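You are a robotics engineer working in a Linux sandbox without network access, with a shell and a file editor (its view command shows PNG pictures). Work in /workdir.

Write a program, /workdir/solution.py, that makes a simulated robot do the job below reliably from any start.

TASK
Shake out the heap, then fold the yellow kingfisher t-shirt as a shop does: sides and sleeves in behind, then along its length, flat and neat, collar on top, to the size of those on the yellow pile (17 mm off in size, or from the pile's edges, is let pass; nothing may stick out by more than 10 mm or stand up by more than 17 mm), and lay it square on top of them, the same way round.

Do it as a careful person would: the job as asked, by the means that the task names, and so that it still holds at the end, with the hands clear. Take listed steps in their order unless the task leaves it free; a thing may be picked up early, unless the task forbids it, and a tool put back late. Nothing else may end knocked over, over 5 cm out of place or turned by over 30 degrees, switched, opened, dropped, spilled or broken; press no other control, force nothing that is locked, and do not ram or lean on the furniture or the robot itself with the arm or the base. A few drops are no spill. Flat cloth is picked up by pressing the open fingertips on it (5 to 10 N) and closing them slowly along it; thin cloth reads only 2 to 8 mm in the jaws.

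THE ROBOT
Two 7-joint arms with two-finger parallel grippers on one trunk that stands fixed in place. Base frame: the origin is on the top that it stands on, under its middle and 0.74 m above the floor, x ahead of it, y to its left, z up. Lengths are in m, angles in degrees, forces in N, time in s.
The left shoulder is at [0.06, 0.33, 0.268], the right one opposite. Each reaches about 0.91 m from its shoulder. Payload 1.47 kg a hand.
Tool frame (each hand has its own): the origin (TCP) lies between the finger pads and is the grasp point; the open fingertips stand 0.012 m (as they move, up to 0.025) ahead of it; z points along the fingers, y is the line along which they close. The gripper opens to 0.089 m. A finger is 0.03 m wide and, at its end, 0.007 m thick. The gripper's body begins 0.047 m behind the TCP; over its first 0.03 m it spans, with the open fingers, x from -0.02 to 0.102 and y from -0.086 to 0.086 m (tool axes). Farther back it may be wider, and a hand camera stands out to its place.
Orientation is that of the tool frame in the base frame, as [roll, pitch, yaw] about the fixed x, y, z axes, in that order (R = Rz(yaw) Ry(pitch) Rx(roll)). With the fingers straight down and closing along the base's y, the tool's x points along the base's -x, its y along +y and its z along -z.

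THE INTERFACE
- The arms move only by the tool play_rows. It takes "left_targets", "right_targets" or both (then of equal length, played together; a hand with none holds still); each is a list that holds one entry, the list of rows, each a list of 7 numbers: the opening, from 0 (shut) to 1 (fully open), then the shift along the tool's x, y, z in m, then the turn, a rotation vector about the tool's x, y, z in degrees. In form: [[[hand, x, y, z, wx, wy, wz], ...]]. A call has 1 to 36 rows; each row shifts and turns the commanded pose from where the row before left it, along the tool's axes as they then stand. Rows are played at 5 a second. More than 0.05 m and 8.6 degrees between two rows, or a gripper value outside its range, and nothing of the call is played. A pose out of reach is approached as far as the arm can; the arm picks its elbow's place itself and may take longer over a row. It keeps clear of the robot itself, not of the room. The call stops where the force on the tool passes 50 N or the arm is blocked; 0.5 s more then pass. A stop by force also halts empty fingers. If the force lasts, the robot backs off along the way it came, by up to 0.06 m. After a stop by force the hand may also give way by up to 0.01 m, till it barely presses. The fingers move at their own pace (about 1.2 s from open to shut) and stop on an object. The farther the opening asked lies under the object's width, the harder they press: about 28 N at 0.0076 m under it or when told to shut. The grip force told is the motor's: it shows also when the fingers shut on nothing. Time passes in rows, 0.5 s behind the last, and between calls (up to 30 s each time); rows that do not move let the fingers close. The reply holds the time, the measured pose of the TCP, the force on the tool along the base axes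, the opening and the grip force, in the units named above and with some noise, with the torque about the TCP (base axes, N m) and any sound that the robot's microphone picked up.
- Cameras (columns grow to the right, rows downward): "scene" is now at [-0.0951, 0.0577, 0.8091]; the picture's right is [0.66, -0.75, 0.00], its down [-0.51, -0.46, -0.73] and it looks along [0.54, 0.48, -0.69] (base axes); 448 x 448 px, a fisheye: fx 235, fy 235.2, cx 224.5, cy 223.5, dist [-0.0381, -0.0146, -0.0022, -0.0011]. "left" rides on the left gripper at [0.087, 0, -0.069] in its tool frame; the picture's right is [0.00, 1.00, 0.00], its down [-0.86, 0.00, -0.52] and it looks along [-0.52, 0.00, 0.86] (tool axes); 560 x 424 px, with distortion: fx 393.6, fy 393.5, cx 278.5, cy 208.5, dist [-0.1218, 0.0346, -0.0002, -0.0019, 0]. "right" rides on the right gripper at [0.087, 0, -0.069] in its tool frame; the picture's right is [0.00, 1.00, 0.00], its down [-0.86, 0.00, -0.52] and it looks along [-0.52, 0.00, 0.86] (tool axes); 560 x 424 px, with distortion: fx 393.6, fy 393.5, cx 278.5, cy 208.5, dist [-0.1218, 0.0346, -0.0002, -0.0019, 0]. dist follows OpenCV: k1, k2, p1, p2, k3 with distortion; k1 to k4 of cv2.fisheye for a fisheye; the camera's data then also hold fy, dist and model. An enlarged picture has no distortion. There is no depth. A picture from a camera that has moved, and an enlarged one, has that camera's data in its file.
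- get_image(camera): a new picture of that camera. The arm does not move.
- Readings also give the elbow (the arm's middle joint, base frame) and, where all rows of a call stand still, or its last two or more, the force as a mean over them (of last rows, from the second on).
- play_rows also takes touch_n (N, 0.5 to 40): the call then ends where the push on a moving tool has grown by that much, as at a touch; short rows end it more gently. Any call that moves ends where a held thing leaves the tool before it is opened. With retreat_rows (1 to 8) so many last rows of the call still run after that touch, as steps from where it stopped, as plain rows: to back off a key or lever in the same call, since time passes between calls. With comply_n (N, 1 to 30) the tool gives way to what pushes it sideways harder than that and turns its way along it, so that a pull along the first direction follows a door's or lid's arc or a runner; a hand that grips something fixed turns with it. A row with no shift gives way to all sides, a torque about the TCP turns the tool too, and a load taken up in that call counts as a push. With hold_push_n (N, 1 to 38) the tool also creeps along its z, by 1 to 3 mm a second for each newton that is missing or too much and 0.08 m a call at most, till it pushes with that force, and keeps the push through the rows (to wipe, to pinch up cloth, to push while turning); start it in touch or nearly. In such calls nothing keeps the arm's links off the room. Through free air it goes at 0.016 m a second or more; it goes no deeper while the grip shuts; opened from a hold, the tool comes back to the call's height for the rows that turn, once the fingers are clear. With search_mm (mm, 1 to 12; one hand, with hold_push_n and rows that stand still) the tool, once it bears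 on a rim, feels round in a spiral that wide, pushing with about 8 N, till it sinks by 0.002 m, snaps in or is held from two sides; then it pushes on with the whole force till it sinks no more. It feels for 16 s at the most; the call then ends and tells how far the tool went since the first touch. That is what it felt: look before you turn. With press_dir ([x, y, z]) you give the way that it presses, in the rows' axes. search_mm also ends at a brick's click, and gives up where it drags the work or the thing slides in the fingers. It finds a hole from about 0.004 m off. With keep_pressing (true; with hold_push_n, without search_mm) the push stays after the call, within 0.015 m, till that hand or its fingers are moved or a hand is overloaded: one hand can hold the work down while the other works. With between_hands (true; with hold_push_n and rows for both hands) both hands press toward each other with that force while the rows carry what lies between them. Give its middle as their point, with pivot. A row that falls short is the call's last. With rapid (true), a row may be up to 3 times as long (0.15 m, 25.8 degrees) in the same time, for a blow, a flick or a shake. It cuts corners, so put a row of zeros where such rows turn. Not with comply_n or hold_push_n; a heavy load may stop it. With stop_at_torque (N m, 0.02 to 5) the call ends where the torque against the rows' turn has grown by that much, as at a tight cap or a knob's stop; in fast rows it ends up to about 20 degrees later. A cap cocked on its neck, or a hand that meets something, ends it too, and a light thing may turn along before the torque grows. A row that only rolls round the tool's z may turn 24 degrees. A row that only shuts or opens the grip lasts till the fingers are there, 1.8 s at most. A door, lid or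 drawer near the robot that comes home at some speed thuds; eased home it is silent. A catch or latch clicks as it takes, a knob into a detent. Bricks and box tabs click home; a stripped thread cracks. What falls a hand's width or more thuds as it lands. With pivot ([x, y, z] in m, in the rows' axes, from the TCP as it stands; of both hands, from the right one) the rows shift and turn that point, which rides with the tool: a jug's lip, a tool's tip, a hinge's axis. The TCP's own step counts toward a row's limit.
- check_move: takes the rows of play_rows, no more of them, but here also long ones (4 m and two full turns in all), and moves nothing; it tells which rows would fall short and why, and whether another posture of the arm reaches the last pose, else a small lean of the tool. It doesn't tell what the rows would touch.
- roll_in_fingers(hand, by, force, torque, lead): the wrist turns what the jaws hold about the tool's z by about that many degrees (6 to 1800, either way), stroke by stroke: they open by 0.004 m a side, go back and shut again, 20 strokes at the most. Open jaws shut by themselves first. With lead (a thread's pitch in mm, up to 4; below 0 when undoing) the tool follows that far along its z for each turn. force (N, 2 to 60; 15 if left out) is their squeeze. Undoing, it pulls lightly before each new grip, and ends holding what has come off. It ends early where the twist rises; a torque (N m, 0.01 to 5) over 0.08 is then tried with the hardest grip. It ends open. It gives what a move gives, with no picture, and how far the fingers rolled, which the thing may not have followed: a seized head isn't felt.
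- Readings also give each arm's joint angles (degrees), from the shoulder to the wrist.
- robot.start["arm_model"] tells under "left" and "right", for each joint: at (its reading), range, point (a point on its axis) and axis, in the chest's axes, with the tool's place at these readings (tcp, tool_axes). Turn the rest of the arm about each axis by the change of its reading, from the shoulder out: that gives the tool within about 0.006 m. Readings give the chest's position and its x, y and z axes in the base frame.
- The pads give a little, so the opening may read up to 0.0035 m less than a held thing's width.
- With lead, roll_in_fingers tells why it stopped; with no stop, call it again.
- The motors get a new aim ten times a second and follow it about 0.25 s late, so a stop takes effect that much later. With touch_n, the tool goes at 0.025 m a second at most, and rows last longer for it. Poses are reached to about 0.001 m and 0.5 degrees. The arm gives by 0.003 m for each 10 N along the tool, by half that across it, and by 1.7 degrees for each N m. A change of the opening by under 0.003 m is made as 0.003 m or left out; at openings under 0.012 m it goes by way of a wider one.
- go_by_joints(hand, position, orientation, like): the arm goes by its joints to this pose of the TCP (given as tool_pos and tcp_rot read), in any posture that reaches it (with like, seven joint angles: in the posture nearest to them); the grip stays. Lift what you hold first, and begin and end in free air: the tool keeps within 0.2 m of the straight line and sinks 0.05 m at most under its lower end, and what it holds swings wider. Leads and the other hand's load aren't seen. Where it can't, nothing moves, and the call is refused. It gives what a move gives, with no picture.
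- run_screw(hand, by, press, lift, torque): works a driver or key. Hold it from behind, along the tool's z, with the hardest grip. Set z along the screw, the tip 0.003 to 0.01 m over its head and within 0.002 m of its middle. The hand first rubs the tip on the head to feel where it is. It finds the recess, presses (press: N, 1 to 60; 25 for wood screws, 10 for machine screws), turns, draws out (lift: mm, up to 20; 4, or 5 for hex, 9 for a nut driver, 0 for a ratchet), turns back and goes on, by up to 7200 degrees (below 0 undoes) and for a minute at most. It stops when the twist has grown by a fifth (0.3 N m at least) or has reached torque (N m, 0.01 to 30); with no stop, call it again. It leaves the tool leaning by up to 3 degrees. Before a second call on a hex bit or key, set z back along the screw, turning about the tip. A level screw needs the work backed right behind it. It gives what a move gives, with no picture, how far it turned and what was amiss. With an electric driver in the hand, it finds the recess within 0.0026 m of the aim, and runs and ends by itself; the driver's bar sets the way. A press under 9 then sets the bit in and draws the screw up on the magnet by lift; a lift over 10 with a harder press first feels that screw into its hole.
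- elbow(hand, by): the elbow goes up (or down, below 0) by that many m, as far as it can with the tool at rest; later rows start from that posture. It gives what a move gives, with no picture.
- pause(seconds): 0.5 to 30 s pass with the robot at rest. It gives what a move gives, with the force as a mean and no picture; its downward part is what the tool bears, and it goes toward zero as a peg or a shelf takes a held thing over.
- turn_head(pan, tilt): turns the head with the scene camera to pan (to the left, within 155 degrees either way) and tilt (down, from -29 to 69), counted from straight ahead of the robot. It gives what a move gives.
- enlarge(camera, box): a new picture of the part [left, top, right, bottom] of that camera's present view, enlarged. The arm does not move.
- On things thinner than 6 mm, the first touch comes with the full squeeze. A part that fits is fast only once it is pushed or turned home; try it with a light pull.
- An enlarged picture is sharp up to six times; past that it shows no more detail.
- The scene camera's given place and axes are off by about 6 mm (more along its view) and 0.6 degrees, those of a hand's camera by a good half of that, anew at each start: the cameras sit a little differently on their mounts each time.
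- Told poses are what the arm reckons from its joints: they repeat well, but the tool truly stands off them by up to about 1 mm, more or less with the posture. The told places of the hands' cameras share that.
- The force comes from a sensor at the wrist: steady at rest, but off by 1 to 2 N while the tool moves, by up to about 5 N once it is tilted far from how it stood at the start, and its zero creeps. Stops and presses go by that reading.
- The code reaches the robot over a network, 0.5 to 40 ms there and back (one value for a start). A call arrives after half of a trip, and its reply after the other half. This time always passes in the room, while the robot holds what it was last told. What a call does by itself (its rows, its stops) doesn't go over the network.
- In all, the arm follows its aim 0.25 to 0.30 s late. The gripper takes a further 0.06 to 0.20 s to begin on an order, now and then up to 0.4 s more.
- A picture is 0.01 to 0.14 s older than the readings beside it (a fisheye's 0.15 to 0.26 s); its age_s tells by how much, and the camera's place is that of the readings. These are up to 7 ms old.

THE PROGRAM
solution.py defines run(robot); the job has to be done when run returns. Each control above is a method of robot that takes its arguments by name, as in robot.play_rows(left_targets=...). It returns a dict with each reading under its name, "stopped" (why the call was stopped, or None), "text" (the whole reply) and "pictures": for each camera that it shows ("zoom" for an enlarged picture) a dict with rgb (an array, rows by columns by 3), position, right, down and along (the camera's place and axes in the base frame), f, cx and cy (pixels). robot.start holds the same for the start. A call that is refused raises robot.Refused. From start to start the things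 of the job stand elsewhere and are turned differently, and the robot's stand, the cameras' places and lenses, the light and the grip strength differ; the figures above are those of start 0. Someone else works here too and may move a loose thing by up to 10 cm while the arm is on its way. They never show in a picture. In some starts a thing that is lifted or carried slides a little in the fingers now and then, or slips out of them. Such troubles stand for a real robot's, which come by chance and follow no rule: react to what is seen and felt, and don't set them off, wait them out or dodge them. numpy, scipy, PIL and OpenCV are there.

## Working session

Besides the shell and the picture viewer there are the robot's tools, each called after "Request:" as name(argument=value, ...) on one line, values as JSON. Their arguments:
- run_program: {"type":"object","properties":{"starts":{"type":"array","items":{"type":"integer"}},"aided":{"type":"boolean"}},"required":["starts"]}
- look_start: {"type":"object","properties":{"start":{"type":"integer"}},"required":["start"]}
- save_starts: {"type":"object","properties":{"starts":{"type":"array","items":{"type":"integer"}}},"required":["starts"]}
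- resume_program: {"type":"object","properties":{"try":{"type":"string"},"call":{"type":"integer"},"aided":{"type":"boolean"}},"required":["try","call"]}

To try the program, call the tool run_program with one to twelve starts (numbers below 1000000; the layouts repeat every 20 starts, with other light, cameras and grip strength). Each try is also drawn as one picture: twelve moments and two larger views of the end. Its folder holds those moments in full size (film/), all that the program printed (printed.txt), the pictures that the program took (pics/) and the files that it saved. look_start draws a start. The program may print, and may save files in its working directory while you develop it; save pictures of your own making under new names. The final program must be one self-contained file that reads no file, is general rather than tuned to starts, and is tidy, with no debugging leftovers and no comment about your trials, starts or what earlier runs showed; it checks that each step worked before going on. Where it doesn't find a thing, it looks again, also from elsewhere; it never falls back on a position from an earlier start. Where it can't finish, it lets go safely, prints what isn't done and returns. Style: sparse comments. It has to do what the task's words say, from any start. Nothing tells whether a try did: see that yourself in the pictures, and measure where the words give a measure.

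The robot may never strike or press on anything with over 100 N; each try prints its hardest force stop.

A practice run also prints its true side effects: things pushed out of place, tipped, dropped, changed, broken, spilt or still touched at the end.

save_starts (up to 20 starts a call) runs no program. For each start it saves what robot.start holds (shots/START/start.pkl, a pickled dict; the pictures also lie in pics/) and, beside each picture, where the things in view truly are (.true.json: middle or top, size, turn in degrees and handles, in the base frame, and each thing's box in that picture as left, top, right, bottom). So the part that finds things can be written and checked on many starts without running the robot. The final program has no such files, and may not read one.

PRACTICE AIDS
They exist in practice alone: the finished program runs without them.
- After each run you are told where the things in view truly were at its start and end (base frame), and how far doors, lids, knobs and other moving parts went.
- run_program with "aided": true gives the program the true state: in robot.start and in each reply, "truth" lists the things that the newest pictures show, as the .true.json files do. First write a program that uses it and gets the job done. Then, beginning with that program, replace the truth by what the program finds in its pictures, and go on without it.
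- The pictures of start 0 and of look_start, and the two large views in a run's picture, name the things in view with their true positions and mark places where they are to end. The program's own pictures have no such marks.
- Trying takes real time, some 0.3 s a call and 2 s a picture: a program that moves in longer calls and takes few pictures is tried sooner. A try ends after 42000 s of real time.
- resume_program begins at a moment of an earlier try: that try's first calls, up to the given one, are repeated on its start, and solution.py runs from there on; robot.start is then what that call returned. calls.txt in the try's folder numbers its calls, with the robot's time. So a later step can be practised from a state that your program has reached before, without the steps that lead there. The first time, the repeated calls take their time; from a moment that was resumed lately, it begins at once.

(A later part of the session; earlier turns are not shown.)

```bash
cd /workdir && cat dev/job.py | sed -n 1,420p
```

```text
def tip_pose(xy, z, yaw, lean=(0, 0), gap=0.0):
    """The pose that has the fingertips at this place."""
    return np.r_[np.r_[xy, z] - TIP * frame(yaw, *lean)[:, 2], yaw, lean, gap / FULL]


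def view_pose(xy, yaw):
    """The pose that has the hand's camera straight above this place."""
    lean = -20 * unit(yaw)
    return np.r_[np.r_[xy, 0.47] - frame(yaw, *lean) @ EYE, yaw, lean, 1.0]


def abreast(stations, twist):
    """Poses for hands side by side. A station: x, y, z, heading from right to left, half the span, lean ahead."""
    stations = np.array(stations, float)
    steps = [np.linspace(a, b, 2 + int(abs(b[3] - a[3]) // 25))[1:] for a, b in zip(stations, stations[1:])]
    return {h: np.array([P((x, y) + SIDE[h] * half * unit(across), z, across + 90 + SIDE[h] * twist,
                           lean * unit(across - 90), 0) for x, y, z, across, half, lean in [stations[0], *(s for part in steps for s in part)]])
            for h in HANDS}


def shoulder_pose(h, tip, axis, hang, slopes):
    """A hand at a shoulder of the folded shirt, which lies along the axis (hang 0) or hangs (hang 1).

    slopes: the angles between the fingers and the cloth while it lies and while it hangs.
    """
    s = SIDE[h]
    slope = np.interp(hang**0.85, (0, 1), slopes)
    r = rz(axis) @ about([0, 1, 0], 85 * hang) @ frame(90 * s - s * SKEW, *unit(-s * SKEW) * (90 - slope))
    lean = lean_of(r)
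    return tip_pose(tip[:2], tip[2], nearest(yaw_of(r, lean), 180 + axis - s * (90 + SKEW * (1 - hang))), lean)


def drawn_off(pose, away):
    """Poses in which the fingers open and wipe the cloth's edge flat as they leave along this heading."""
    steps = ((0.005, 0.001, 0.12), (0.01, 0.002, 0.24), (0.015, 0.003, 0.34), (0.022, 0.004, 0.34),
             (0.03, 0.009, 0.34), (0.035, 0.04, 0.34), (0.035, 0.08, 0.34))
    upright = -max(pose[4], 0)
    return [pose + np.r_[unit(away) * d, z, 0, upright * np.interp(z, (0.009, 0.08), (0, 1)), 0, grip] for d, z, grip in steps]


class Pile(collections.namedtuple("Pile", "frame length width top")):
    def clearance(self, points):
        """How far the points lie to the right of the pile's board."""
        return -self.frame.of(points)[..., 1] - self.width / 2 - BOARD_RIM

    def has_moved(self, cam):
        rim = np.array([self.frame.at(u * self.length, v * self.width) for u, v in ((-0.4, -0.5), (0.5, -0.5), (0.5, 0.5), (-0.4, 0.5))])
        share = bare_share(cam, filled(rim, -0.006) & ~filled(rim, -0.022), self.top); log("wood", cam.name, round(share, 3))
        return share > 0.22


class Folder(Bot):
    pile = cam = outline = trail = None
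    shakes = doubted = 0
    stacked = False

    def look_down(self, xy, yaws=(90, 270, 180)):
        h = "left" if xy[1] > -0.05 else "right"
        poses = [view_pose(xy, yaw) for yaw in yaws]
        pose = max(poses, key=lambda p: min(self.plan({h: [p, p]}, (0,))[1], 0.03))
        self.park([OTHER[h]])
        self.stage({h: [pose, pose]}, (0,))
        return self.look(h)

    def tune_cameras(self):
        self.take(self.robot.turn_head(pan=0, tilt=62))
        self.park()
        self.head = self.look("scene")
        cams = [self.zoom([(x, y + d, 0) for x in (0.1, 0.55) for d in (-0.2, 0.2)]) for y in (0.15, -0.15)]
        for xy, yaw in (((0.38, -0.2), 90), ((0.42, -0.14), 270), ((0.33, 0.1), 270), ((0.36, 0.08), 90)):
            cams.append(self.look_down(xy, [yaw]))
        self.fix = calibrate(cams)

    def find_pile(self):
        def piles(cam, z):
            return [hull(o) for o in blobs(cloth_mask(cam, z), 0.01) if on_board(cam, o, z)]

        places = ([self.pile.frame.origin] if self.pile else []) + LOOKOUTS
        for xy in places:
            top = self.look_down(xy)
            found = piles(top, 0.05)
            if found and np.linalg.norm(found[0].mean(0) - xy) > 0.03:
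                top = self.look_down(found[0].mean(0))
                found = piles(top, 0.05)
            if found:
                z = height_of(top, self.look_down(found[0].mean(0) - (0, 0.12)), found[0], 0.05)
                self.pile = Pile(*folded_shirt(hull(top.on_plane(top.project(raised(found[0], 0.05)), z)[:, :2])), z)
                log("pile", self.pile.frame.origin.round(4), round(self.pile.frame.angle, 1), np.round(self.pile[1:], 4))
                return
        raise Upset("the yellow pile was not found")

    def loose_cloth(self, cam, z):
        """The camera's plan of yellow cloth other than the pile."""
        f, length, width, top = self.pile
        box = [(*f.at(u * length, v * width), h) for u in (-0.58, 0.58) for v in (-0.58, 0.58) for h in (0, top + 0.05 * self.stacked)]
        return cloth_mask(cam, z) & ~filled(hull(cam.on_plane(cam.project(box), z)[:, :2]))

    def survey(self, z=0.005):
        """Finds the shirt's outline, taking its rim to lie at height z."""
        self.park()
        self.cam = self.look("scene")
        if self.pile.has_moved(self.cam):
            self.find_pile()
            self.park()
        found = blobs(self.loose_cloth(self.cam, z))
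        if found:
            self.cam = self.zoom(raised(found[0], z))
            found = blobs(self.loose_cloth(self.cam, z))
        for xy in LOOKOUTS[::-1]:
            if not found:
                self.cam = self.look_down(xy)
                found = blobs(self.loose_cloth(self.cam, z))
        if not found:
            raise Upset("the shirt was not found")
        self.outline = found[0]
        show(self, "survey")
        return self.outline

    def has_moved(self):
        """Whether cloth shows outside the outline, unless a second survey has borne that outline out."""
        cam = self.zoom(raised(np.vstack([self.outline - 0.06, self.outline + 0.06]), 0))
        near = filled(self.outline, 0.12) & ~filled(self.outline, 0.015)
        if np.linalg.norm(self.outline.mean(0) - self.doubted) < 0.005 or not blobs(self.loose_cloth(cam, 0.005) & near, 0.0005):
            return False
        self.doubted = self.outline.mean(0)
        return True

    def pinch(self, spots, then, thick=False):
        """Takes the cloth by its edge: the inner finger holds it down while the outer one comes along the table.

        spots: hand -> the inner finger's place, the heading into the cloth and the opening. The postures are
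        chosen to suit the poses in `then`; gives the half turns of the wrists that these need.
        """
        tilts, give, rise = ((8, 12), (-0.002, 0.003), 0.003) if thick else ((3, 3), (-0.004, 0.012), 0)
        middle = np.mean([spot[0] for spot in spots.values()], 0)

        def pose(h, shut=0.0, up=0.0, deeper=0.0):
            at, inward, jaw = spots[h]
            n, gap, tilt = unit(inward), (jaw + deeper) * (1 - shut), np.interp(shut, (0, 0.75), tilts)
            z = up - 0.0014 + (gap / 2 + 0.007) * math.radians(tilt) + np.interp(shut, (0.4, 0.8), (0, rise))
            return tip_pose(at + n * (deeper - gap / 2), z, yaw[h], n * tilt, gap)

        def start(h):
            out = pose(h)[:2] - middle
            x, y = middle + out * max(1, 0.12 / np.linalg.norm(out))
            return P((x, y) if x > 0.22 else (0.22, np.clip(y, -0.12, 0.12)), 0.15, yaw[h], (0, 0), 0.4)

        yaw = {h: nearest(spots[h][1] + 90, then[h][0][3], 180) for h in spots}
        turns = self.stage({h: [start(h), pose(h, up=0.05), pose(h), *then[h]] for h in spots})
        yaw = {h: yaw[h] + turns[h] for h in spots}
        self.go({h: [pose(h, up=0.06), pose(h, up=0.035)] for h in spots})
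        if self.has_moved():
            raise Hitch("the shirt was moved")
        rest = {h: self.force(h)[2] for h in spots}
        todo = list(spots)
        for deeper in (0, 0.005, 0.011):
            self.go({h: [pose(h, 0, up, deeper) for up in (0.03, 0.016, 0.008, 0)] for h in todo}); show(self, "pressed")
            if not thick and any(self.force(h)[2] - rest[h] > 21 for h in todo):
                raise Upset("something hard lies under the fingers")
            ease = {h: np.clip((self.force(h)[2] - rest[h] - 7) / 2500, *give) for h in todo}
            for h in todo: dbg_look(self, h)
            try:
                self.play({h: [pose(h, t, ease[h], deeper) for t in np.r_[np.arange(7) / 8, 1, 1]] for h in todo})
            except Stopped:
                left = {h: 1 - self.opening(h) / (spots[h][2] + deeper) for h in todo}
                self.play({h: [pose(h, t, ease[h] + 0.002, deeper) for t in (left[h], (left[h] + 1) / 2, 1, 1)] for h in todo})
            for _ in range(2):
                dragging = [h for h in todo if self.last[h + "_grasp_force"] < (10 if self.opening(h) > 0.0035 else 3)]
                if dragging:
                    show(self, "still closing")
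                    self.play({h: [self.aim[h] + 0.0012 * UP] * 3 for h in dragging})
            show(self, "shut", True)
            todo = [h for h in todo if self.opening(h) < 0.001]
            if not todo:
                self.trail = {h: [] for h in spots}
                return turns
            log("MISS", todo)
            self.go({h: self.pose(h) + 0.03 * UP for h in todo})
        raise Hitch("the fingers did not catch the cloth")

    def holds(self, h):
        return self.grip[h] < 0.05 and self.opening(h) > 0.0004

    def carry(self, goals, turns, step=0.04, **opts):
        paths = self.route({h: np.array(g) + YAW * turns[h] for h, g in goals.items()}, step)
        try:
            self.play(paths, **opts)
        finally:
            reached = np.argmin(sum(np.linalg.norm(np.array(p)[:, :3] - self.pos(h), axis=1) for h, p in paths.items()))
            self.trail = {h: self.trail[h] + p[:reached + 1] for h, p in paths.items()}
        if not all(self.holds(h) for h in goals):
            raise Hitch("the cloth slipped out of the fingers")

    def release(self, away):
        self.trail = None
        try:
            self.go({h: drawn_off(self.aim[h], a) for h, a in away.items()})
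        except Stopped:
            self.drop()

    def let_go(self):
        """Takes what the hands still hold back the way it came, and leaves it on the table."""
        with contextlib.suppress(Upset, self.robot.Refused):
            if self.trail and self.trail["left"] and any(self.holds(h) for h in HANDS):
                self.go({h: poses[::-1] for h, poses in self.trail.items()})
        with contextlib.suppress(Upset, self.robot.Refused):
            self.drop()

    def rise(self):
        """Takes the low hands up and away from the trunk."""
        low = {h: self.pose(h) for h in HANDS if self.pos(h)[2] < 0.15}
        if low:
            self.go({h: [P(z=max(p[2], 0.1)), P((max(p[0], 0.26 + 0.3 * abs(p[1])), p[1]), 0.18, lean=(0, 0))] for h, p in low.items()})

    def drop(self):
        self.trail = None
        self.go({h: P(grip=0.36) for h in HANDS}, wait=2)
        self.rise()

    def shake_out(self, kept):
        """Lifts the shirt by two ends, shakes it and lays it print up; gives where the end to take again lies."""
        above = self.look_down(self.outline.mean(0))
        self.park()
        outline = (blobs(filled(self.outline, 0.005) & cloth_mask(above, 0.008)) or [self.outline])[0]
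        ends = far_ends(outline, self.pile.clearance, kept)
        thick = self.shakes > 0 and filled(outline).sum() * CELL**2 < 0.055
        spots = {h: (p + 0.02 * unit(a), a, 0.033) for h, (p, a) in zip(HANDS, ends)}
        left, right = (spots[h][0] for h in HANDS)
        half, y = max(np.linalg.norm(left - right) / 2, 0.1), -0.025

        def at(x, z, lean=0):
            return x, y, z, 90, half, lean

        lift = [(*(left + right) / 2, 0.12, nearest(heading(left - right), 75), half, 0), at(0.42, 0.5)]
        turns = self.pinch(spots, abreast(lift + [(x, y, z, 90, 0.235, lean) for x, z, lean in (OUTWARD[0], *INWARD[1:])], 0), thick)
        self.carry(abreast(lift, 0), turns, 0.048)
        slack = self.force("right")[1] - self.force("left")[1]
        while half < 0.26 and self.force("right")[1] - self.force("left")[1] < slack + 1.8:
            half += 0.015
            self.carry(abreast([at(0.42, 0.5)], 0), turns)
        show(self, "stretched %.3f" % half)
        half -= 0.012
        self.carry(abreast([at(0.42, z) for z in (0.5, 0.38, 0.5, 0.5, 0.38, 0.5, 0.5)], 0), turns, 0.13, rapid=True)
        sheet = np.array([(0.42, y + v, z) for v in (-0.1, 0.1) for z in (0.3, 0.44)])
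        share = print_share(self.zoom(sheet + (0, 0, 0.03)), sheet, tail=True); log("cuff print share", share)
        lay = OUTWARD if share > 0.002 else [(min(x + 0.07 * (self.shakes > 0), 0.58), z, lean) for x, z, lean in INWARD]
        self.carry(abreast([at(*station) for station in lay], 0), turns); show(self, "cuffs laid")
        newer = "right" if kept is None else max(HANDS, key=lambda h: np.linalg.norm(spots[h][0] - kept))
        kept = self.pos(newer)[:2]
        self.drop()
        self.shakes += 1
        return kept if self.shakes > 1 else None

    def lay_by_hem(self, f, hem_half, across):
        """Hangs the shirt by its hem and lays it face down. If the other side faces the trunk, it is laid
        sideways instead, so that the hands can change corners; then the answer is False."""
        uv = f.of(self.outline)
        uv = uv[(uv[:, 0] < 0.06) & (np.abs(uv[:, 1]) < hem_half + 0.03)]
        across = nearest(f.angle + 90, across, 180)
        spots = {}
        for h in HANDS:
            s = SIDE[h] * round(unit(across) @ f.V)
            v = edge_at(uv, s, 0.025) - s * 0.012
            spots[h] = (f.at(edge_at(uv[:, ::-1], -1, v - s * 0.006) + 0.019, v), f.angle, JAW + 0.002)
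        left, right = (spots[h][0] for h in HANDS)
        span = np.linalg.norm(left - right) / 2
        half = min(span + 0.008, HEM_HALF - 0.01)
        lift = [(*(left + right) / 2, 0.08, across, span, 0), (0.45, MIDDLE_Y, 0.5, 90, half, 10)]
        # The left cuff needs room for a finger between itself and the board.
        shy = np.clip(0.05 - self.pile.clearance((0.435, MIDDLE_Y + 0.254)), 0, 0.06); log("shy", shy)
        bed = Frame((0.135, MIDDLE_Y - 0.3 * shy), -math.degrees(0.7 * shy / 0.333))
        down = [(*bed.at(u, 0), z, bed.angle + 90, half, lean) for u, z, lean in ((0.425, 0.45, 20), (0.215, 0.24, 0), (0, 0.03, -35))]
        aside = [(0.35, y, z, 0, half, lean) for y, z, lean in ASIDE]
        turns = self.pinch(spots, abreast(lift + down + lift[1:] + (aside if abs(across - 90) < 60 else []), 90))
        self.carry(abreast(lift, 90), turns)
        self.carry(abreast([(0.45, MIDDLE_Y, z, 90, half, 10) for z in (0.58, 0.58, 0.5, 0.58, 0.5, 0.5, 0.5)], 90), turns, 0.13, rapid=True)
        sheet = np.array([(0.46, MIDDLE_Y + y, z) for y in (-0.11, 0.11) for z in (0.08, 0.42)])
        share = print_share(self.zoom(sheet), sheet); log("print share", share)
        facing = share > 0.004
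        self.carry(abreast(lift[1:] + (down if facing else aside), 90), turns); show(self, "hem laid")
        if facing:
            self.drop()
        else:
            self.release(dict.fromkeys(HANDS, 90))
            self.rise()
        return facing

    def lies_flat(self):
        """Whether the shirt lies spread and face down before the trunk, its hem nearest."""
        try:
            f, width, _ = body_of(self.outline, 0.22)
        except Upset:
            return False
        u, v = f.of(self.outline).T
        rim = np.minimum(np.abs(u), np.abs(np.abs(v) - width / 2))[u < 0.21]
        neck = min(u[s * v > 0.02].max(initial=0) for s in (1, -1))
        log("flat?", f.origin.round(4), round(f.angle, 1), round(width, 4), round(neck, 4), rim.max().round(4))
        shaped = (rim.max() < 0.028 and abs(width / (2 * HEM_HALF) - 1.02) < 0.05 and 1.35 < neck / (2 * HEM_HALF) < 1.47
                  and np.abs(v[u > neck - 0.008]).max() < 0.12)
        placed = (abs(f.angle) < 13 and f.origin[0] < 0.14 and abs(f.origin[1] - MIDDLE_Y) < 0.03
                  and self.pile.clearance(self.outline).min() > 0.026)
        return shaped and placed and print_share(self.cam, raised(self.outline, 0)) < 0.002

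    def spread(self):
        """Shakes the shirt out and lays it flat."""
        tries, across, kept = 4, 75, None
        for _ in range(16):
            self.survey()
            if self.shakes and self.lies_flat():
                return
            hem = self.shakes and tries and find_hem(self.outline)
            if hem:
                with contextlib.suppress(Unreachable):
                    tries, across, kept = tries - 1, 75 if self.lay_by_hem(*hem, across) else 180, None
                    continue
            tries, across, kept = 4, 75, self.shake_out(kept)
        raise Upset("the shirt could not be spread out")

    def press_sleeves(self):
        f, _, length = body_of(self.outline, 0.22)
        cloth = filled(self.outline)
        spots = ((0.089, 0.16), (0.124, 0.165), (0.159, 0.17), (0.114, 0.205), (0.144, 0.205))
        places = {h: [f.at(length - u, s * v) for u, v in spots] for h, s in SIDE.items()}
        places = {h: [p for p in ps if cloth[cells(p)] and self.pile.clearance(p) > 0.03] for h, ps in places.items()}
        self.pat({h: ps for h, ps in places.items() if ps}, {h: f.angle + 25 * s for h, s in SIDE.items()}, 0.002, 0.035)

    def pat(self, places, angle, z, clear, lean=(0, 0), staged=False):
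        """Presses the cloth down to height z at these places, the fingers side by side across the angle."""
        if not staged:
            self.stage({h: [tip_pose(ps[0], z + 0.12, angle[h] + 180, lean)] + [tip_pose(p, z, angle[h] + 180, lean) for p in ps]
                        for h, ps in places.items()})
        with contextlib.suppress(Stopped):
            self.go({h: [tip_pose(p, t, nearest(angle[h], self.pose(h)[3], 180), lean, 0.014)
                         for p in ps for t in (clear, clear - 0.001, z + 0.011, z, z, clear)] for h, ps in places.items()}, 0.045)
        self.go({h: P(z=z + 0.15) for h in places}); show(self, "patted")

    def fold_side(self, s):
        """Folds the right (-1) and then the left (1) side over, with its sleeve."""
        f, width, length = body_of(self.survey(), 0.22)
        uv = f.of(self.outline)
        wanted = self.pile.width + 0.001
        if s < 0:
            hem_v, top_v = -wanted / 2, -wanted / 2
        else:
            hem_v, top_v = edge_at(uv, -1, 0.03, 0.02) + wanted, edge_at(uv, -1, 0.37, 0.03) + wanted
        line = Frame(f.at(0.03, hem_v), heading(f.at(0.37, top_v) - f.at(0.03, hem_v)))
        log("side", s, f.origin.round(4), round(f.angle, 1), round(width, 4), round(length, 4), "line", line.at(0, 0).round(4), line.at(0.34, 0).round(4))
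        v = edge_at(uv, s, 0.025) - s * 0.019
        hem = f.at(edge_at(uv[:, ::-1], -1, v) + 0.02, v)
        corner, inward, jaw = self.outline[np.argmax(uv @ (0.25, s))], f.angle - s * 60, JAW
        cuff = corner + 0.017 * unit(inward) + 0.013 * unit(inward - s * 90)
        if s * f.of(corner)[1] < edge_at(uv, s, 0.2) * s + 0.058:
            # The sleeve is curled under: it goes over as it lies, held by its rolled edge.
            corner, inward, jaw = f.at(length - 0.115, edge_at(uv, s, length - 0.115)), f.angle - s * 97, JAW + 0.006; log("CURLED")
            cuff = corner + 0.021 * unit(inward)
        log("clearance", self.pile.clearance(corner))
        if self.pile.clearance(corner) < 0.023:
            raise Upset("the sleeve lies too near the pile")
        near, far = HANDS[::s]
        past_base = np.interp(np.linalg.norm(hem - SHOULDER[near]), (0.165, 0.195), (30, 0)); log("past base", past_base)
        spots = {near: (cuff, inward, jaw), far: (hem, f.angle - s * (90 + past_base), JAW)}
        log("   cuff", f.of(corner).round(4), "hem", f.of(hem).round(4))

        def arc(h, lean):
            at, inward, _ = spots[h]
            slack, end = (CUFF_SLACK, 0.012 if s < 0 else 0.02) if h == near else (HEM_SLACK, 0.012)
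            r = s * line.of(at)[1] - slack
            skew = nearest(inward - line.angle + s * 90, 0)
            return [tip_pose(at - s * line.V * r * (1 - math.cos(math.pi * t)),
                             0.72 * r * math.sin(math.pi * t) + end * min(1, 2 * t) + 0.002,
                             nearest(inward + 90, 180, 180) - 2 * skew * t, s * line.V * lean * t) for t in np.arange(1, 13) / 12]

        options = [{near: arc(near, a), far: arc(far, b)} for a, b in ((25, 12), (25, 0), (12, 0), (0, 0))]
        paths = max(options, key=lambda paths: min(self.plan(paths)[1], 0.015))
        self.carry(paths, self.pinch(spots, paths), 0.048); show(self, "folded")
        self.release({h: 2 * line.angle - spots[h][1] + 180 for h in HANDS})
        self.go({near: P(lean=(0, 0)), far: P((0.25, -0.2 * s), 0.2, lean=(0, 0))})
        self.pat({near: [line.at(length - u, -s * v) for u, v in SLEEVE_PATS]}, {near: line.angle}, 0.005 + 0.001 * s, 0.045, staged=True)

    def fold_up(self):
        """Draws the shirt out by its shoulders, folds them back onto the hem and creases the fold."""
        f, width, length = body_of(self.survey(0.003), 0.4)
        uv = f.of(self.outline)
        log("strip", f.origin.round(4), round(f.angle, 1), round(width, 4), round(length, 4), [(u, round(edge_at(uv, 1, u), 4), round(edge_at(uv, -1, u), 4)) for u in (0.02, 0.1, 0.2, 0.3, 0.35, 0.4)])
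        if abs(width - self.pile.width - 0.007) > 0.016 or np.ptp(uv[:, 1]) > self.pile.width + 0.026 or length < 0.41:
            raise Upset("the sides are not folded to the pile's width")
        beyond, out = 0.04, 0.25 - f.origin[0]
        held = {h: edge_at(uv, s, length - 0.06) - s * 0.024 for h, s in SIDE.items()}
        lines = {h: min(edge_at(uv[:, ::-1], 1, v) - 0.025, length - 0.034) for h, v in held.items()}; log("lines", {h: round(length - u, 4) for h, u in lines.items()})

        def poses(g, h, stations):
            return [tip_pose(g.at(u, held[h]), z, f.angle + 180 + 90 * SIDE[h], lean * g.U) for u, z, lean in stations]

        def over(g, h, line):
            end = length - beyond - line
            return poses(g, h, ((line - 0.03, 0.075, 0), (line - 0.1, 0.09, 5), (line - 0.25, 0.095, 10),
                                (end + 0.035, 0.1, 15), (end + 0.012, 0.06, 18), (end + 0.003, 0.035, 20), (end, 0.02, 20)))

        draw = {h: poses(f, h, ((u + 0.01, 0.02, -3), (u + out, 0.04, 0))) for h, u in lines.items()}
        g = Frame(f.at(out, 0), f.angle)
        back = {h: over(g, h, lines[h]) for h in HANDS}
        turns = self.pinch({h: (f.at(lines[h], v), f.angle + 180, 0.04) for h, v in held.items()},
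                           {h: draw[h] + back[h] + drawn_off(back[h][-1], f.angle + 180)[3:4] for h in HANDS})
        self.carry(draw, turns); show(self, "drawn")
        found = blobs(self.loose_cloth(self.zoom([(*g.at(u, v), 0) for u in (-0.06, 0.3) for v in (-0.14, 0.14)]), 0.005))
        if not found or abs(g.of(found[0])[:, 0].min()) > 0.04:
            raise Upset("the shirt did not follow when it was drawn out")
        # The shirt swings toward the hand with the deeper bite; that hand has to stop short by as much.
        g = body_of(found[0], 0.2)[0]
        line, ahead = np.mean(list(lines.values())), g.U @ (self.pos("left") - self.pos("right"))[:2] / 2
        log("hem now", g.origin, g.angle, ahead)
        self.carry({h: over(g, h, line + s * ahead) for h, s in SIDE.items()}, turns); show(self, "collar folded")
        for h in HANDS: dbg_look(self, h)
        self.release(dict.fromkeys(HANDS, g.angle + 180))
        self.rise()
        g, _, length = body_of(self.survey(0.012), 0.17); log("before crease", g.origin, g.angle, length)
        self.pat({"right": [g.at(length - 0.012, v) for v in (0.016, -0.016, 0.048, -0.048, 0.078, -0.078)]},
                 {"right": g.angle}, 0.006, 0.045)
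```

```bash
cd /workdir && cat dev/job.py | sed -n 420,520p; cat dev/main.py dev/dbg.py
```

```text
                 {"right": g.angle}, 0.006, 0.045)

    def stack(self):
        """Takes all layers beside the collar and lays the shirt on the pile."""
        self.find_pile()
        self.survey(0.01)
        self.look_down(self.outline.mean(0)); self.park()  #DBG
        f, length, width = folded_shirt(hull(self.outline))
        f = Frame(f.origin, nearest(f.angle, 0, 180))
        log("package", f.origin.round(4), round(f.angle, 1), round(width, 4), round(length, 4))
        if abs(length - self.pile.length - 0.004) > 0.02:
            raise Upset("the shirt is not folded to the pile's length")
        hang, half = length - 0.042, self.pile.width / 2 - 0.023
        spots = {h: (f.at(length / 2 - hang, s * half), f.angle - SKEW * s, 0.046) for h, s in SIDE.items()}
        pile, top = self.pile.frame, self.pile.top + 0.007

        def lay(h, g, z, slopes):
            poses = [shoulder_pose(h, (*g.at(length / 2, SIDE[h] * half), top + hang + 0.035), g.angle, 1, slopes)]
            for t in np.arange(13) / 12:
                back, up = np.abs(unit(90 - 90 * t)) ** 1.2
                tip = (*g.at(length / 2 - hang * back, SIDE[h] * half), z + 0.007 + (hang - 0.012) * up)
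                poses.append(shoulder_pose(h, tip, g.angle, 1 - t, slopes))
            return poses

        lift = {h: lay(h, f, 0, (80, 0))[-2::-2] for h in HANDS}
        down = {"left": lay("left", pile, top, (110, 0)), "right": lay("right", pile, top, (78, -30))}
        away = {h: pile.angle + 180 - SKEW * s for h, s in SIDE.items()}
        turns = self.pinch(spots, {h: lift[h] + down[h][1::3] + drawn_off(down[h][-1], away[h])[4:] for h in HANDS}, True)
        for h in HANDS: dbg_look(self, h)
        self.carry(lift, turns, 0.04); show(self, "lifted")
        sheet = [(*f.at(length / 2, v), z) for v in (-0.13, 0.13) for z in (0.03, 0.32)]
        cam = self.zoom(sheet + [(*f.at(-length / 2, v), 0) for v in (-0.13, 0.13)])
        if blobs(self.loose_cloth(cam, 0) & ~filled(hull(cam.on_plane(cam.project(sheet))[:, :2]), 0.01), 0.008):
            raise Hitch("the fingers did not catch all layers")
        self.carry({h: down[h][:1] * 3 for h in HANDS}, turns, 0.03)
        if self.pile.has_moved(self.zoom([(*pile.at(u, v), z) for u in (-0.15, 0.15) for v in (-0.13, 0.13) for z in (0, 0.15)])):
            raise Hitch("the pile was moved")
        self.carry(down, turns, 0.03); show(self, "laid", True)
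        for h in HANDS: dbg_look(self, h)
        self.stacked = True
        self.release(away); show(self, "released", True)
        self.go({"left": P(pile.at(0.03, 0.1), 0.25, lean=(0, 0)), "right": P((0.4, 0.05), 0.25, lean=(0, 0))})
        end_views(self)  #DBG

    def smooth(self):
        """Pats the shirt flat on the pile, as deep as a first press shows that it gives."""
        pile, z = self.pile.frame, self.pile.top + 0.026
        self.park(["right"])
        poses = [tip_pose(pile.at(0.03, 0), z + up, pile.angle + 180, gap=0.014) for up in (0.12, 0.04)]
        turn = self.stage({"left": poses})["left"]
        self.go({"left": poses[1] + YAW * turn})
        rest = self.force("left")[2]
        while self.force("left")[2] < rest + 4 and z > self.pile.top + 0.006:
            z -= 0.002
            self.go({"left": tip_pose(pile.at(0.03, 0), z, pile.angle + 180 + turn, gap=0.014)}); show(self, "felt %.3f" % z)
        self.go({"left": poses[1] + YAW * turn})
        rows = ((0.092, (0, 0.035, -0.035, 0.07, -0.07), 0), (0.055, (0.07, 0.025, -0.025, -0.07), 0), (0.018, (-0.07, -0.025, 0.025, 0.07), 0),
                (-0.02, (0.07, 0.025, -0.025, -0.07), -5), (-0.057, (-0.07, -0.035, 0.035, 0.07), -12), (-0.088, (0.07, 0.042, -0.042, -0.07), -15))
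        for u, vs, lean in rows:
            self.pat({"left": [pile.at(u, v) for v in vs]}, {"left": pile.angle}, z + 0.002 - lean * 0.0002, z + 0.04, (lean, 0), lean == 0)

    def faults(self):
        """What keeps the shirt from lying square on the pile, as seen from above."""
        f, length, width, top = self.pile
        cam = self.look_down(f.origin)
        self.park()
        found = [o for o in blobs(cloth_mask(cam, top + 0.02), 0.01) if np.linalg.norm(o.mean(0) - f.origin) < 0.1]
        if not found or blobs(self.loose_cloth(self.look("scene"), 0.005)):
            return ["the shirt does not lie on the pile"]
        uv = f.of(found[0])
        over = np.r_[uv.max(0), -uv.min(0)] - np.array([length, width] * 2) / 2; log("over", over.round(4), print_share(cam, raised(found[0], top + 0.02)))
        return ["the shirt is not square with the pile's edges"] * int(np.abs(over).max() > 0.02)

    def fold_and_stack(self):
        """After a hitch that left the shirt as it was, that step is done again; after other upsets, all of them."""
        steps = [self.spread, self.press_sleeves, lambda: self.fold_side(-1), lambda: self.fold_side(1), self.fold_up, self.stack]
        step = upsets = 0
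        step = self.first  #DBG
        while step < len(steps):
            if step > self.final: return  #DBG
            dump(self, "before %s clock %.1f" % (NAMES[step], self.last["clock"]))  #DBG
            try:
                steps[step]()
                step, self.shunned = step + 1, []
            except (Upset, self.robot.Refused) as why:
                log("UPSET in", NAMES[step], why); show(self, "upset", True); dbg_look(self, "scene")
                upsets += 1
                if upsets > RETRIES:
                    raise
                before = self.outline
                self.let_go()
                if not (isinstance(why, Hitch) and step and same_shape(before, self.survey())):
                    step = 0

def dump(job, tag):
    p = job.pile
    log("STATE", tag, repr(dict(fix={k: v.round(6).tolist() for k, v in job.fix.items()},
        pile=[p.frame.origin.round(5).tolist(), round(float(p.frame.angle), 3), *map(float, p[1:])])))

def report(job):
    ts = job.last.get("truth") or []
    t = truth(job); p = [x for x in ts if x["name"].startswith("folded")]
    if t and p:
        p = max(p, key=lambda x: x["centre"][2]); f = Frame(p["centre"][:2], p["yaw"] - 90)
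        log("REPORT pile", p["centre"], p["yaw"], "corners", (f.of(np.array(t["corners"])[:, :2]) * 1000).round().tolist(),
            "neck", (f.of(t["neck"][:2]) * 1000).round(), "own", (f.of(np.array(t["own_corners"])[:, :2]) * 1000).round().tolist(), "top", t["top_z"], "centre", (f.of(t["centre"][:2]) * 1000).round(), t["centre"][2])

def end_views(job):
    C = job.pile.frame.origin
    job.look_down(C, [90])
    job.stage({"left": [P(C + [0, -0.25], 0.11, 270, (0, 85), 0.34)] * 2}, (0,)); job.look("left")
    show(job, "end"); report(job)
    job.park()

NAMES = "spread sleeves right left up stack smooth views".split()

def run(robot):
    global RETRIES
    RETRIES = 2
    job = Folder(robot)
    job.first, job.final = NAMES.index(FROM), NAMES.index(TO)
    if STATES:
        STATE = min(STATES, key=lambda s: abs(s[0] - robot.start['clock']))[1]
        job.head = job.look("scene"); job.shakes = 1
        job.fix = {k: np.array(v) for k, v in STATE["fix"].items()}
        o, a, *rest = STATE["pile"]; job.pile = Pile(Frame(o, a), *rest)
        if FROM == "sleeves": job.survey()
    else:
        job.tune_cameras(); job.find_pile(); log([t for t in job.last.get("truth") or [] if t["name"].startswith("folded")][-1:])
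    try:
        job.fold_and_stack()
        if job.final >= 6:
            dump(job, "before smooth clock %.1f" % job.last["clock"])
            job.smooth(); end_views(job); log("FAULTS", job.faults())
        else:
            job.survey()
    except (Upset, robot.Refused) as why:
        log("GAVE UP", why); job.let_go()
    dump(job, "end clock %.1f" % job.last["clock"])

import time as _time, pickle as _pickle
_T0 = _time.time()
_STARTS = {0: [0.5007, -0.003, 0.3144], 1: [0.4618, -0.0264, 0.3261], 2: [0.4627, 0.0064, 0.3609], 3: [0.3878, -0.0519, 0.3375], 4: [0.4627, -0.0102, 0.3358], 5: [0.3859, -0.066, 0.3247], 6: [0.4627, -0.0012, 0.3509], 7: [0.3903, -0.0321, 0.3118], 8: [0.3898, -0.0339, 0.3165], 9: [0.3858, -0.0645, 0.2943], 10: [0.384, -0.0782, 0.3371], 11: [0.4601, -0.046, 0.3534], 12: [0.3847, -0.0723, 0.3281], 13: [0.4584, -0.0595, 0.2746], 14: [0.4626, -0.0163, 0.364], 15: [0.5016, -0.0277, 0.2801], 16: [0.4628, -0.008, 0.2821], 17: [0.4625, -0.0178, 0.3654], 18: [0.389, -0.0469, 0.2867], 19: [0.3897, -0.0384, 0.3253]}
_print = print
DBG = collections.deque(maxlen=3)
def log(*a):
    a = [str(x).replace('np.float64', '') for x in a]
    with open("log.txt", "a") as f:
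        _print(*a, file=f)
def which(robot):
    p = np.array(robot.start["right_tool_pos"])
    return min(_STARTS, key=lambda i: np.linalg.norm(p - _STARTS[i]))
def truth(b):
    for t in (b.last.get("truth") or []):
        if "kingfisher" in t.get("name", ""):
            return t
def show(b, tag="", q=False):
    r = b.last
    log("##", tag, "t=%.1f real=%d" % (r["clock"], _time.time() - _T0), "stop=%s" % r.get("stopped") if r.get("stopped") else "")
    for h in HANDS:
        p = b.pose(h)
        log("   ", h[0], r[h + "_tool_pos"], p[3:6].round().tolist(), "F", r[h + "_ft_force"], "op", r[h + "_opening"], r[h+"_grasp_force"], "elb", r[h+"_elbow"][0], r[h + "_joint angles"] if q else "")
    t = truth(b)
    if t: log("    T", t.get("own_corners"), "neck", t.get("neck"), "open", t.get("lies_open"), "top", t.get("top_z"))
MODEL = {'left': {'at': [48.9, -33.88, -26.42, 123.46, -14.38, 87.72, -152.88], 'range': [[-175.0, 175.0], [-116.0, 118.0], [-175.0, 175.0], [-3.0, 181.0], [-175.0, 175.0], [-95.0, 178.0], [-175.0, 175.0]], 'point': [[0.06, 0.33, 0.0], [0.06, 0.33, 0.0], [-0.0474, 0.4531, 0.2433], [-0.0041, 0.439, 0.2695], [0.3121, 0.2989, 0.3303], [0.3121, 0.2989, 0.3303], [0.3796, 0.2643, 0.2332]], 'axis': [[0.0, 0.0, -1.0], [0.7536, 0.6574, 0.0], [0.3664, -0.42, -0.8303], [0.4321, 0.8671, -0.248], [-0.8895, 0.4551, 0.0414], [0.4555, 0.8903, 0.0002], [0.0014, -0.0009, 1.0]], 'slides': [False, False, False, False, False, False, False], 'tcp': [0.3794, 0.2645, 0.0834], 'tool_axes': [[-1.0, -0.0005, 0.0014], [-0.0005, 1.0, 0.0009], [-0.0014, 0.0009, -1.0]]}, 'right': {'at': [25.79, 4.89, 11.9, 95.12, -0.98, 80.08, -142.15], 'range': [[-175.0, 175.0], [-116.0, 118.0], [-175.0, 175.0], [-3.0, 181.0], [-175.0, 175.0], [-95.0, 178.0], [-175.0, 175.0]], 'point': [[0.06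, -0.33, 0.0], [0.06, -0.33, 0.0], [0.0825, -0.3191, 0.292], [0.1239, -0.2871, 0.2876], [0.4018, -0.0731, 0.305], [0.4018, -0.0731, 0.305], [0.4618, -0.0265, 0.208]], 'axis': [[0.0, 0.0, 1.0], [-0.4351, 0.9004, 0.0], [0.0768, 0.0371, 0.9964], [-0.6107, 0.7917, 0.0176], [0.7781, 0.6041, -0.1721], [-0.6131, 0.79, 0.0008], [-0.0004, 0.0007, -1.0]], 'slides': [False, False, False, False, False, False, False], 'tcp': [0.4617, -0.0264, 0.0582], 'tool_axes': [[-1.0, 0.0006, 0.0004], [0.0006, 1.0, 0.0007], [-0.0004, 0.0007, -1.0]]}}
def dbg_look(b, h):
    b.look(h)
```

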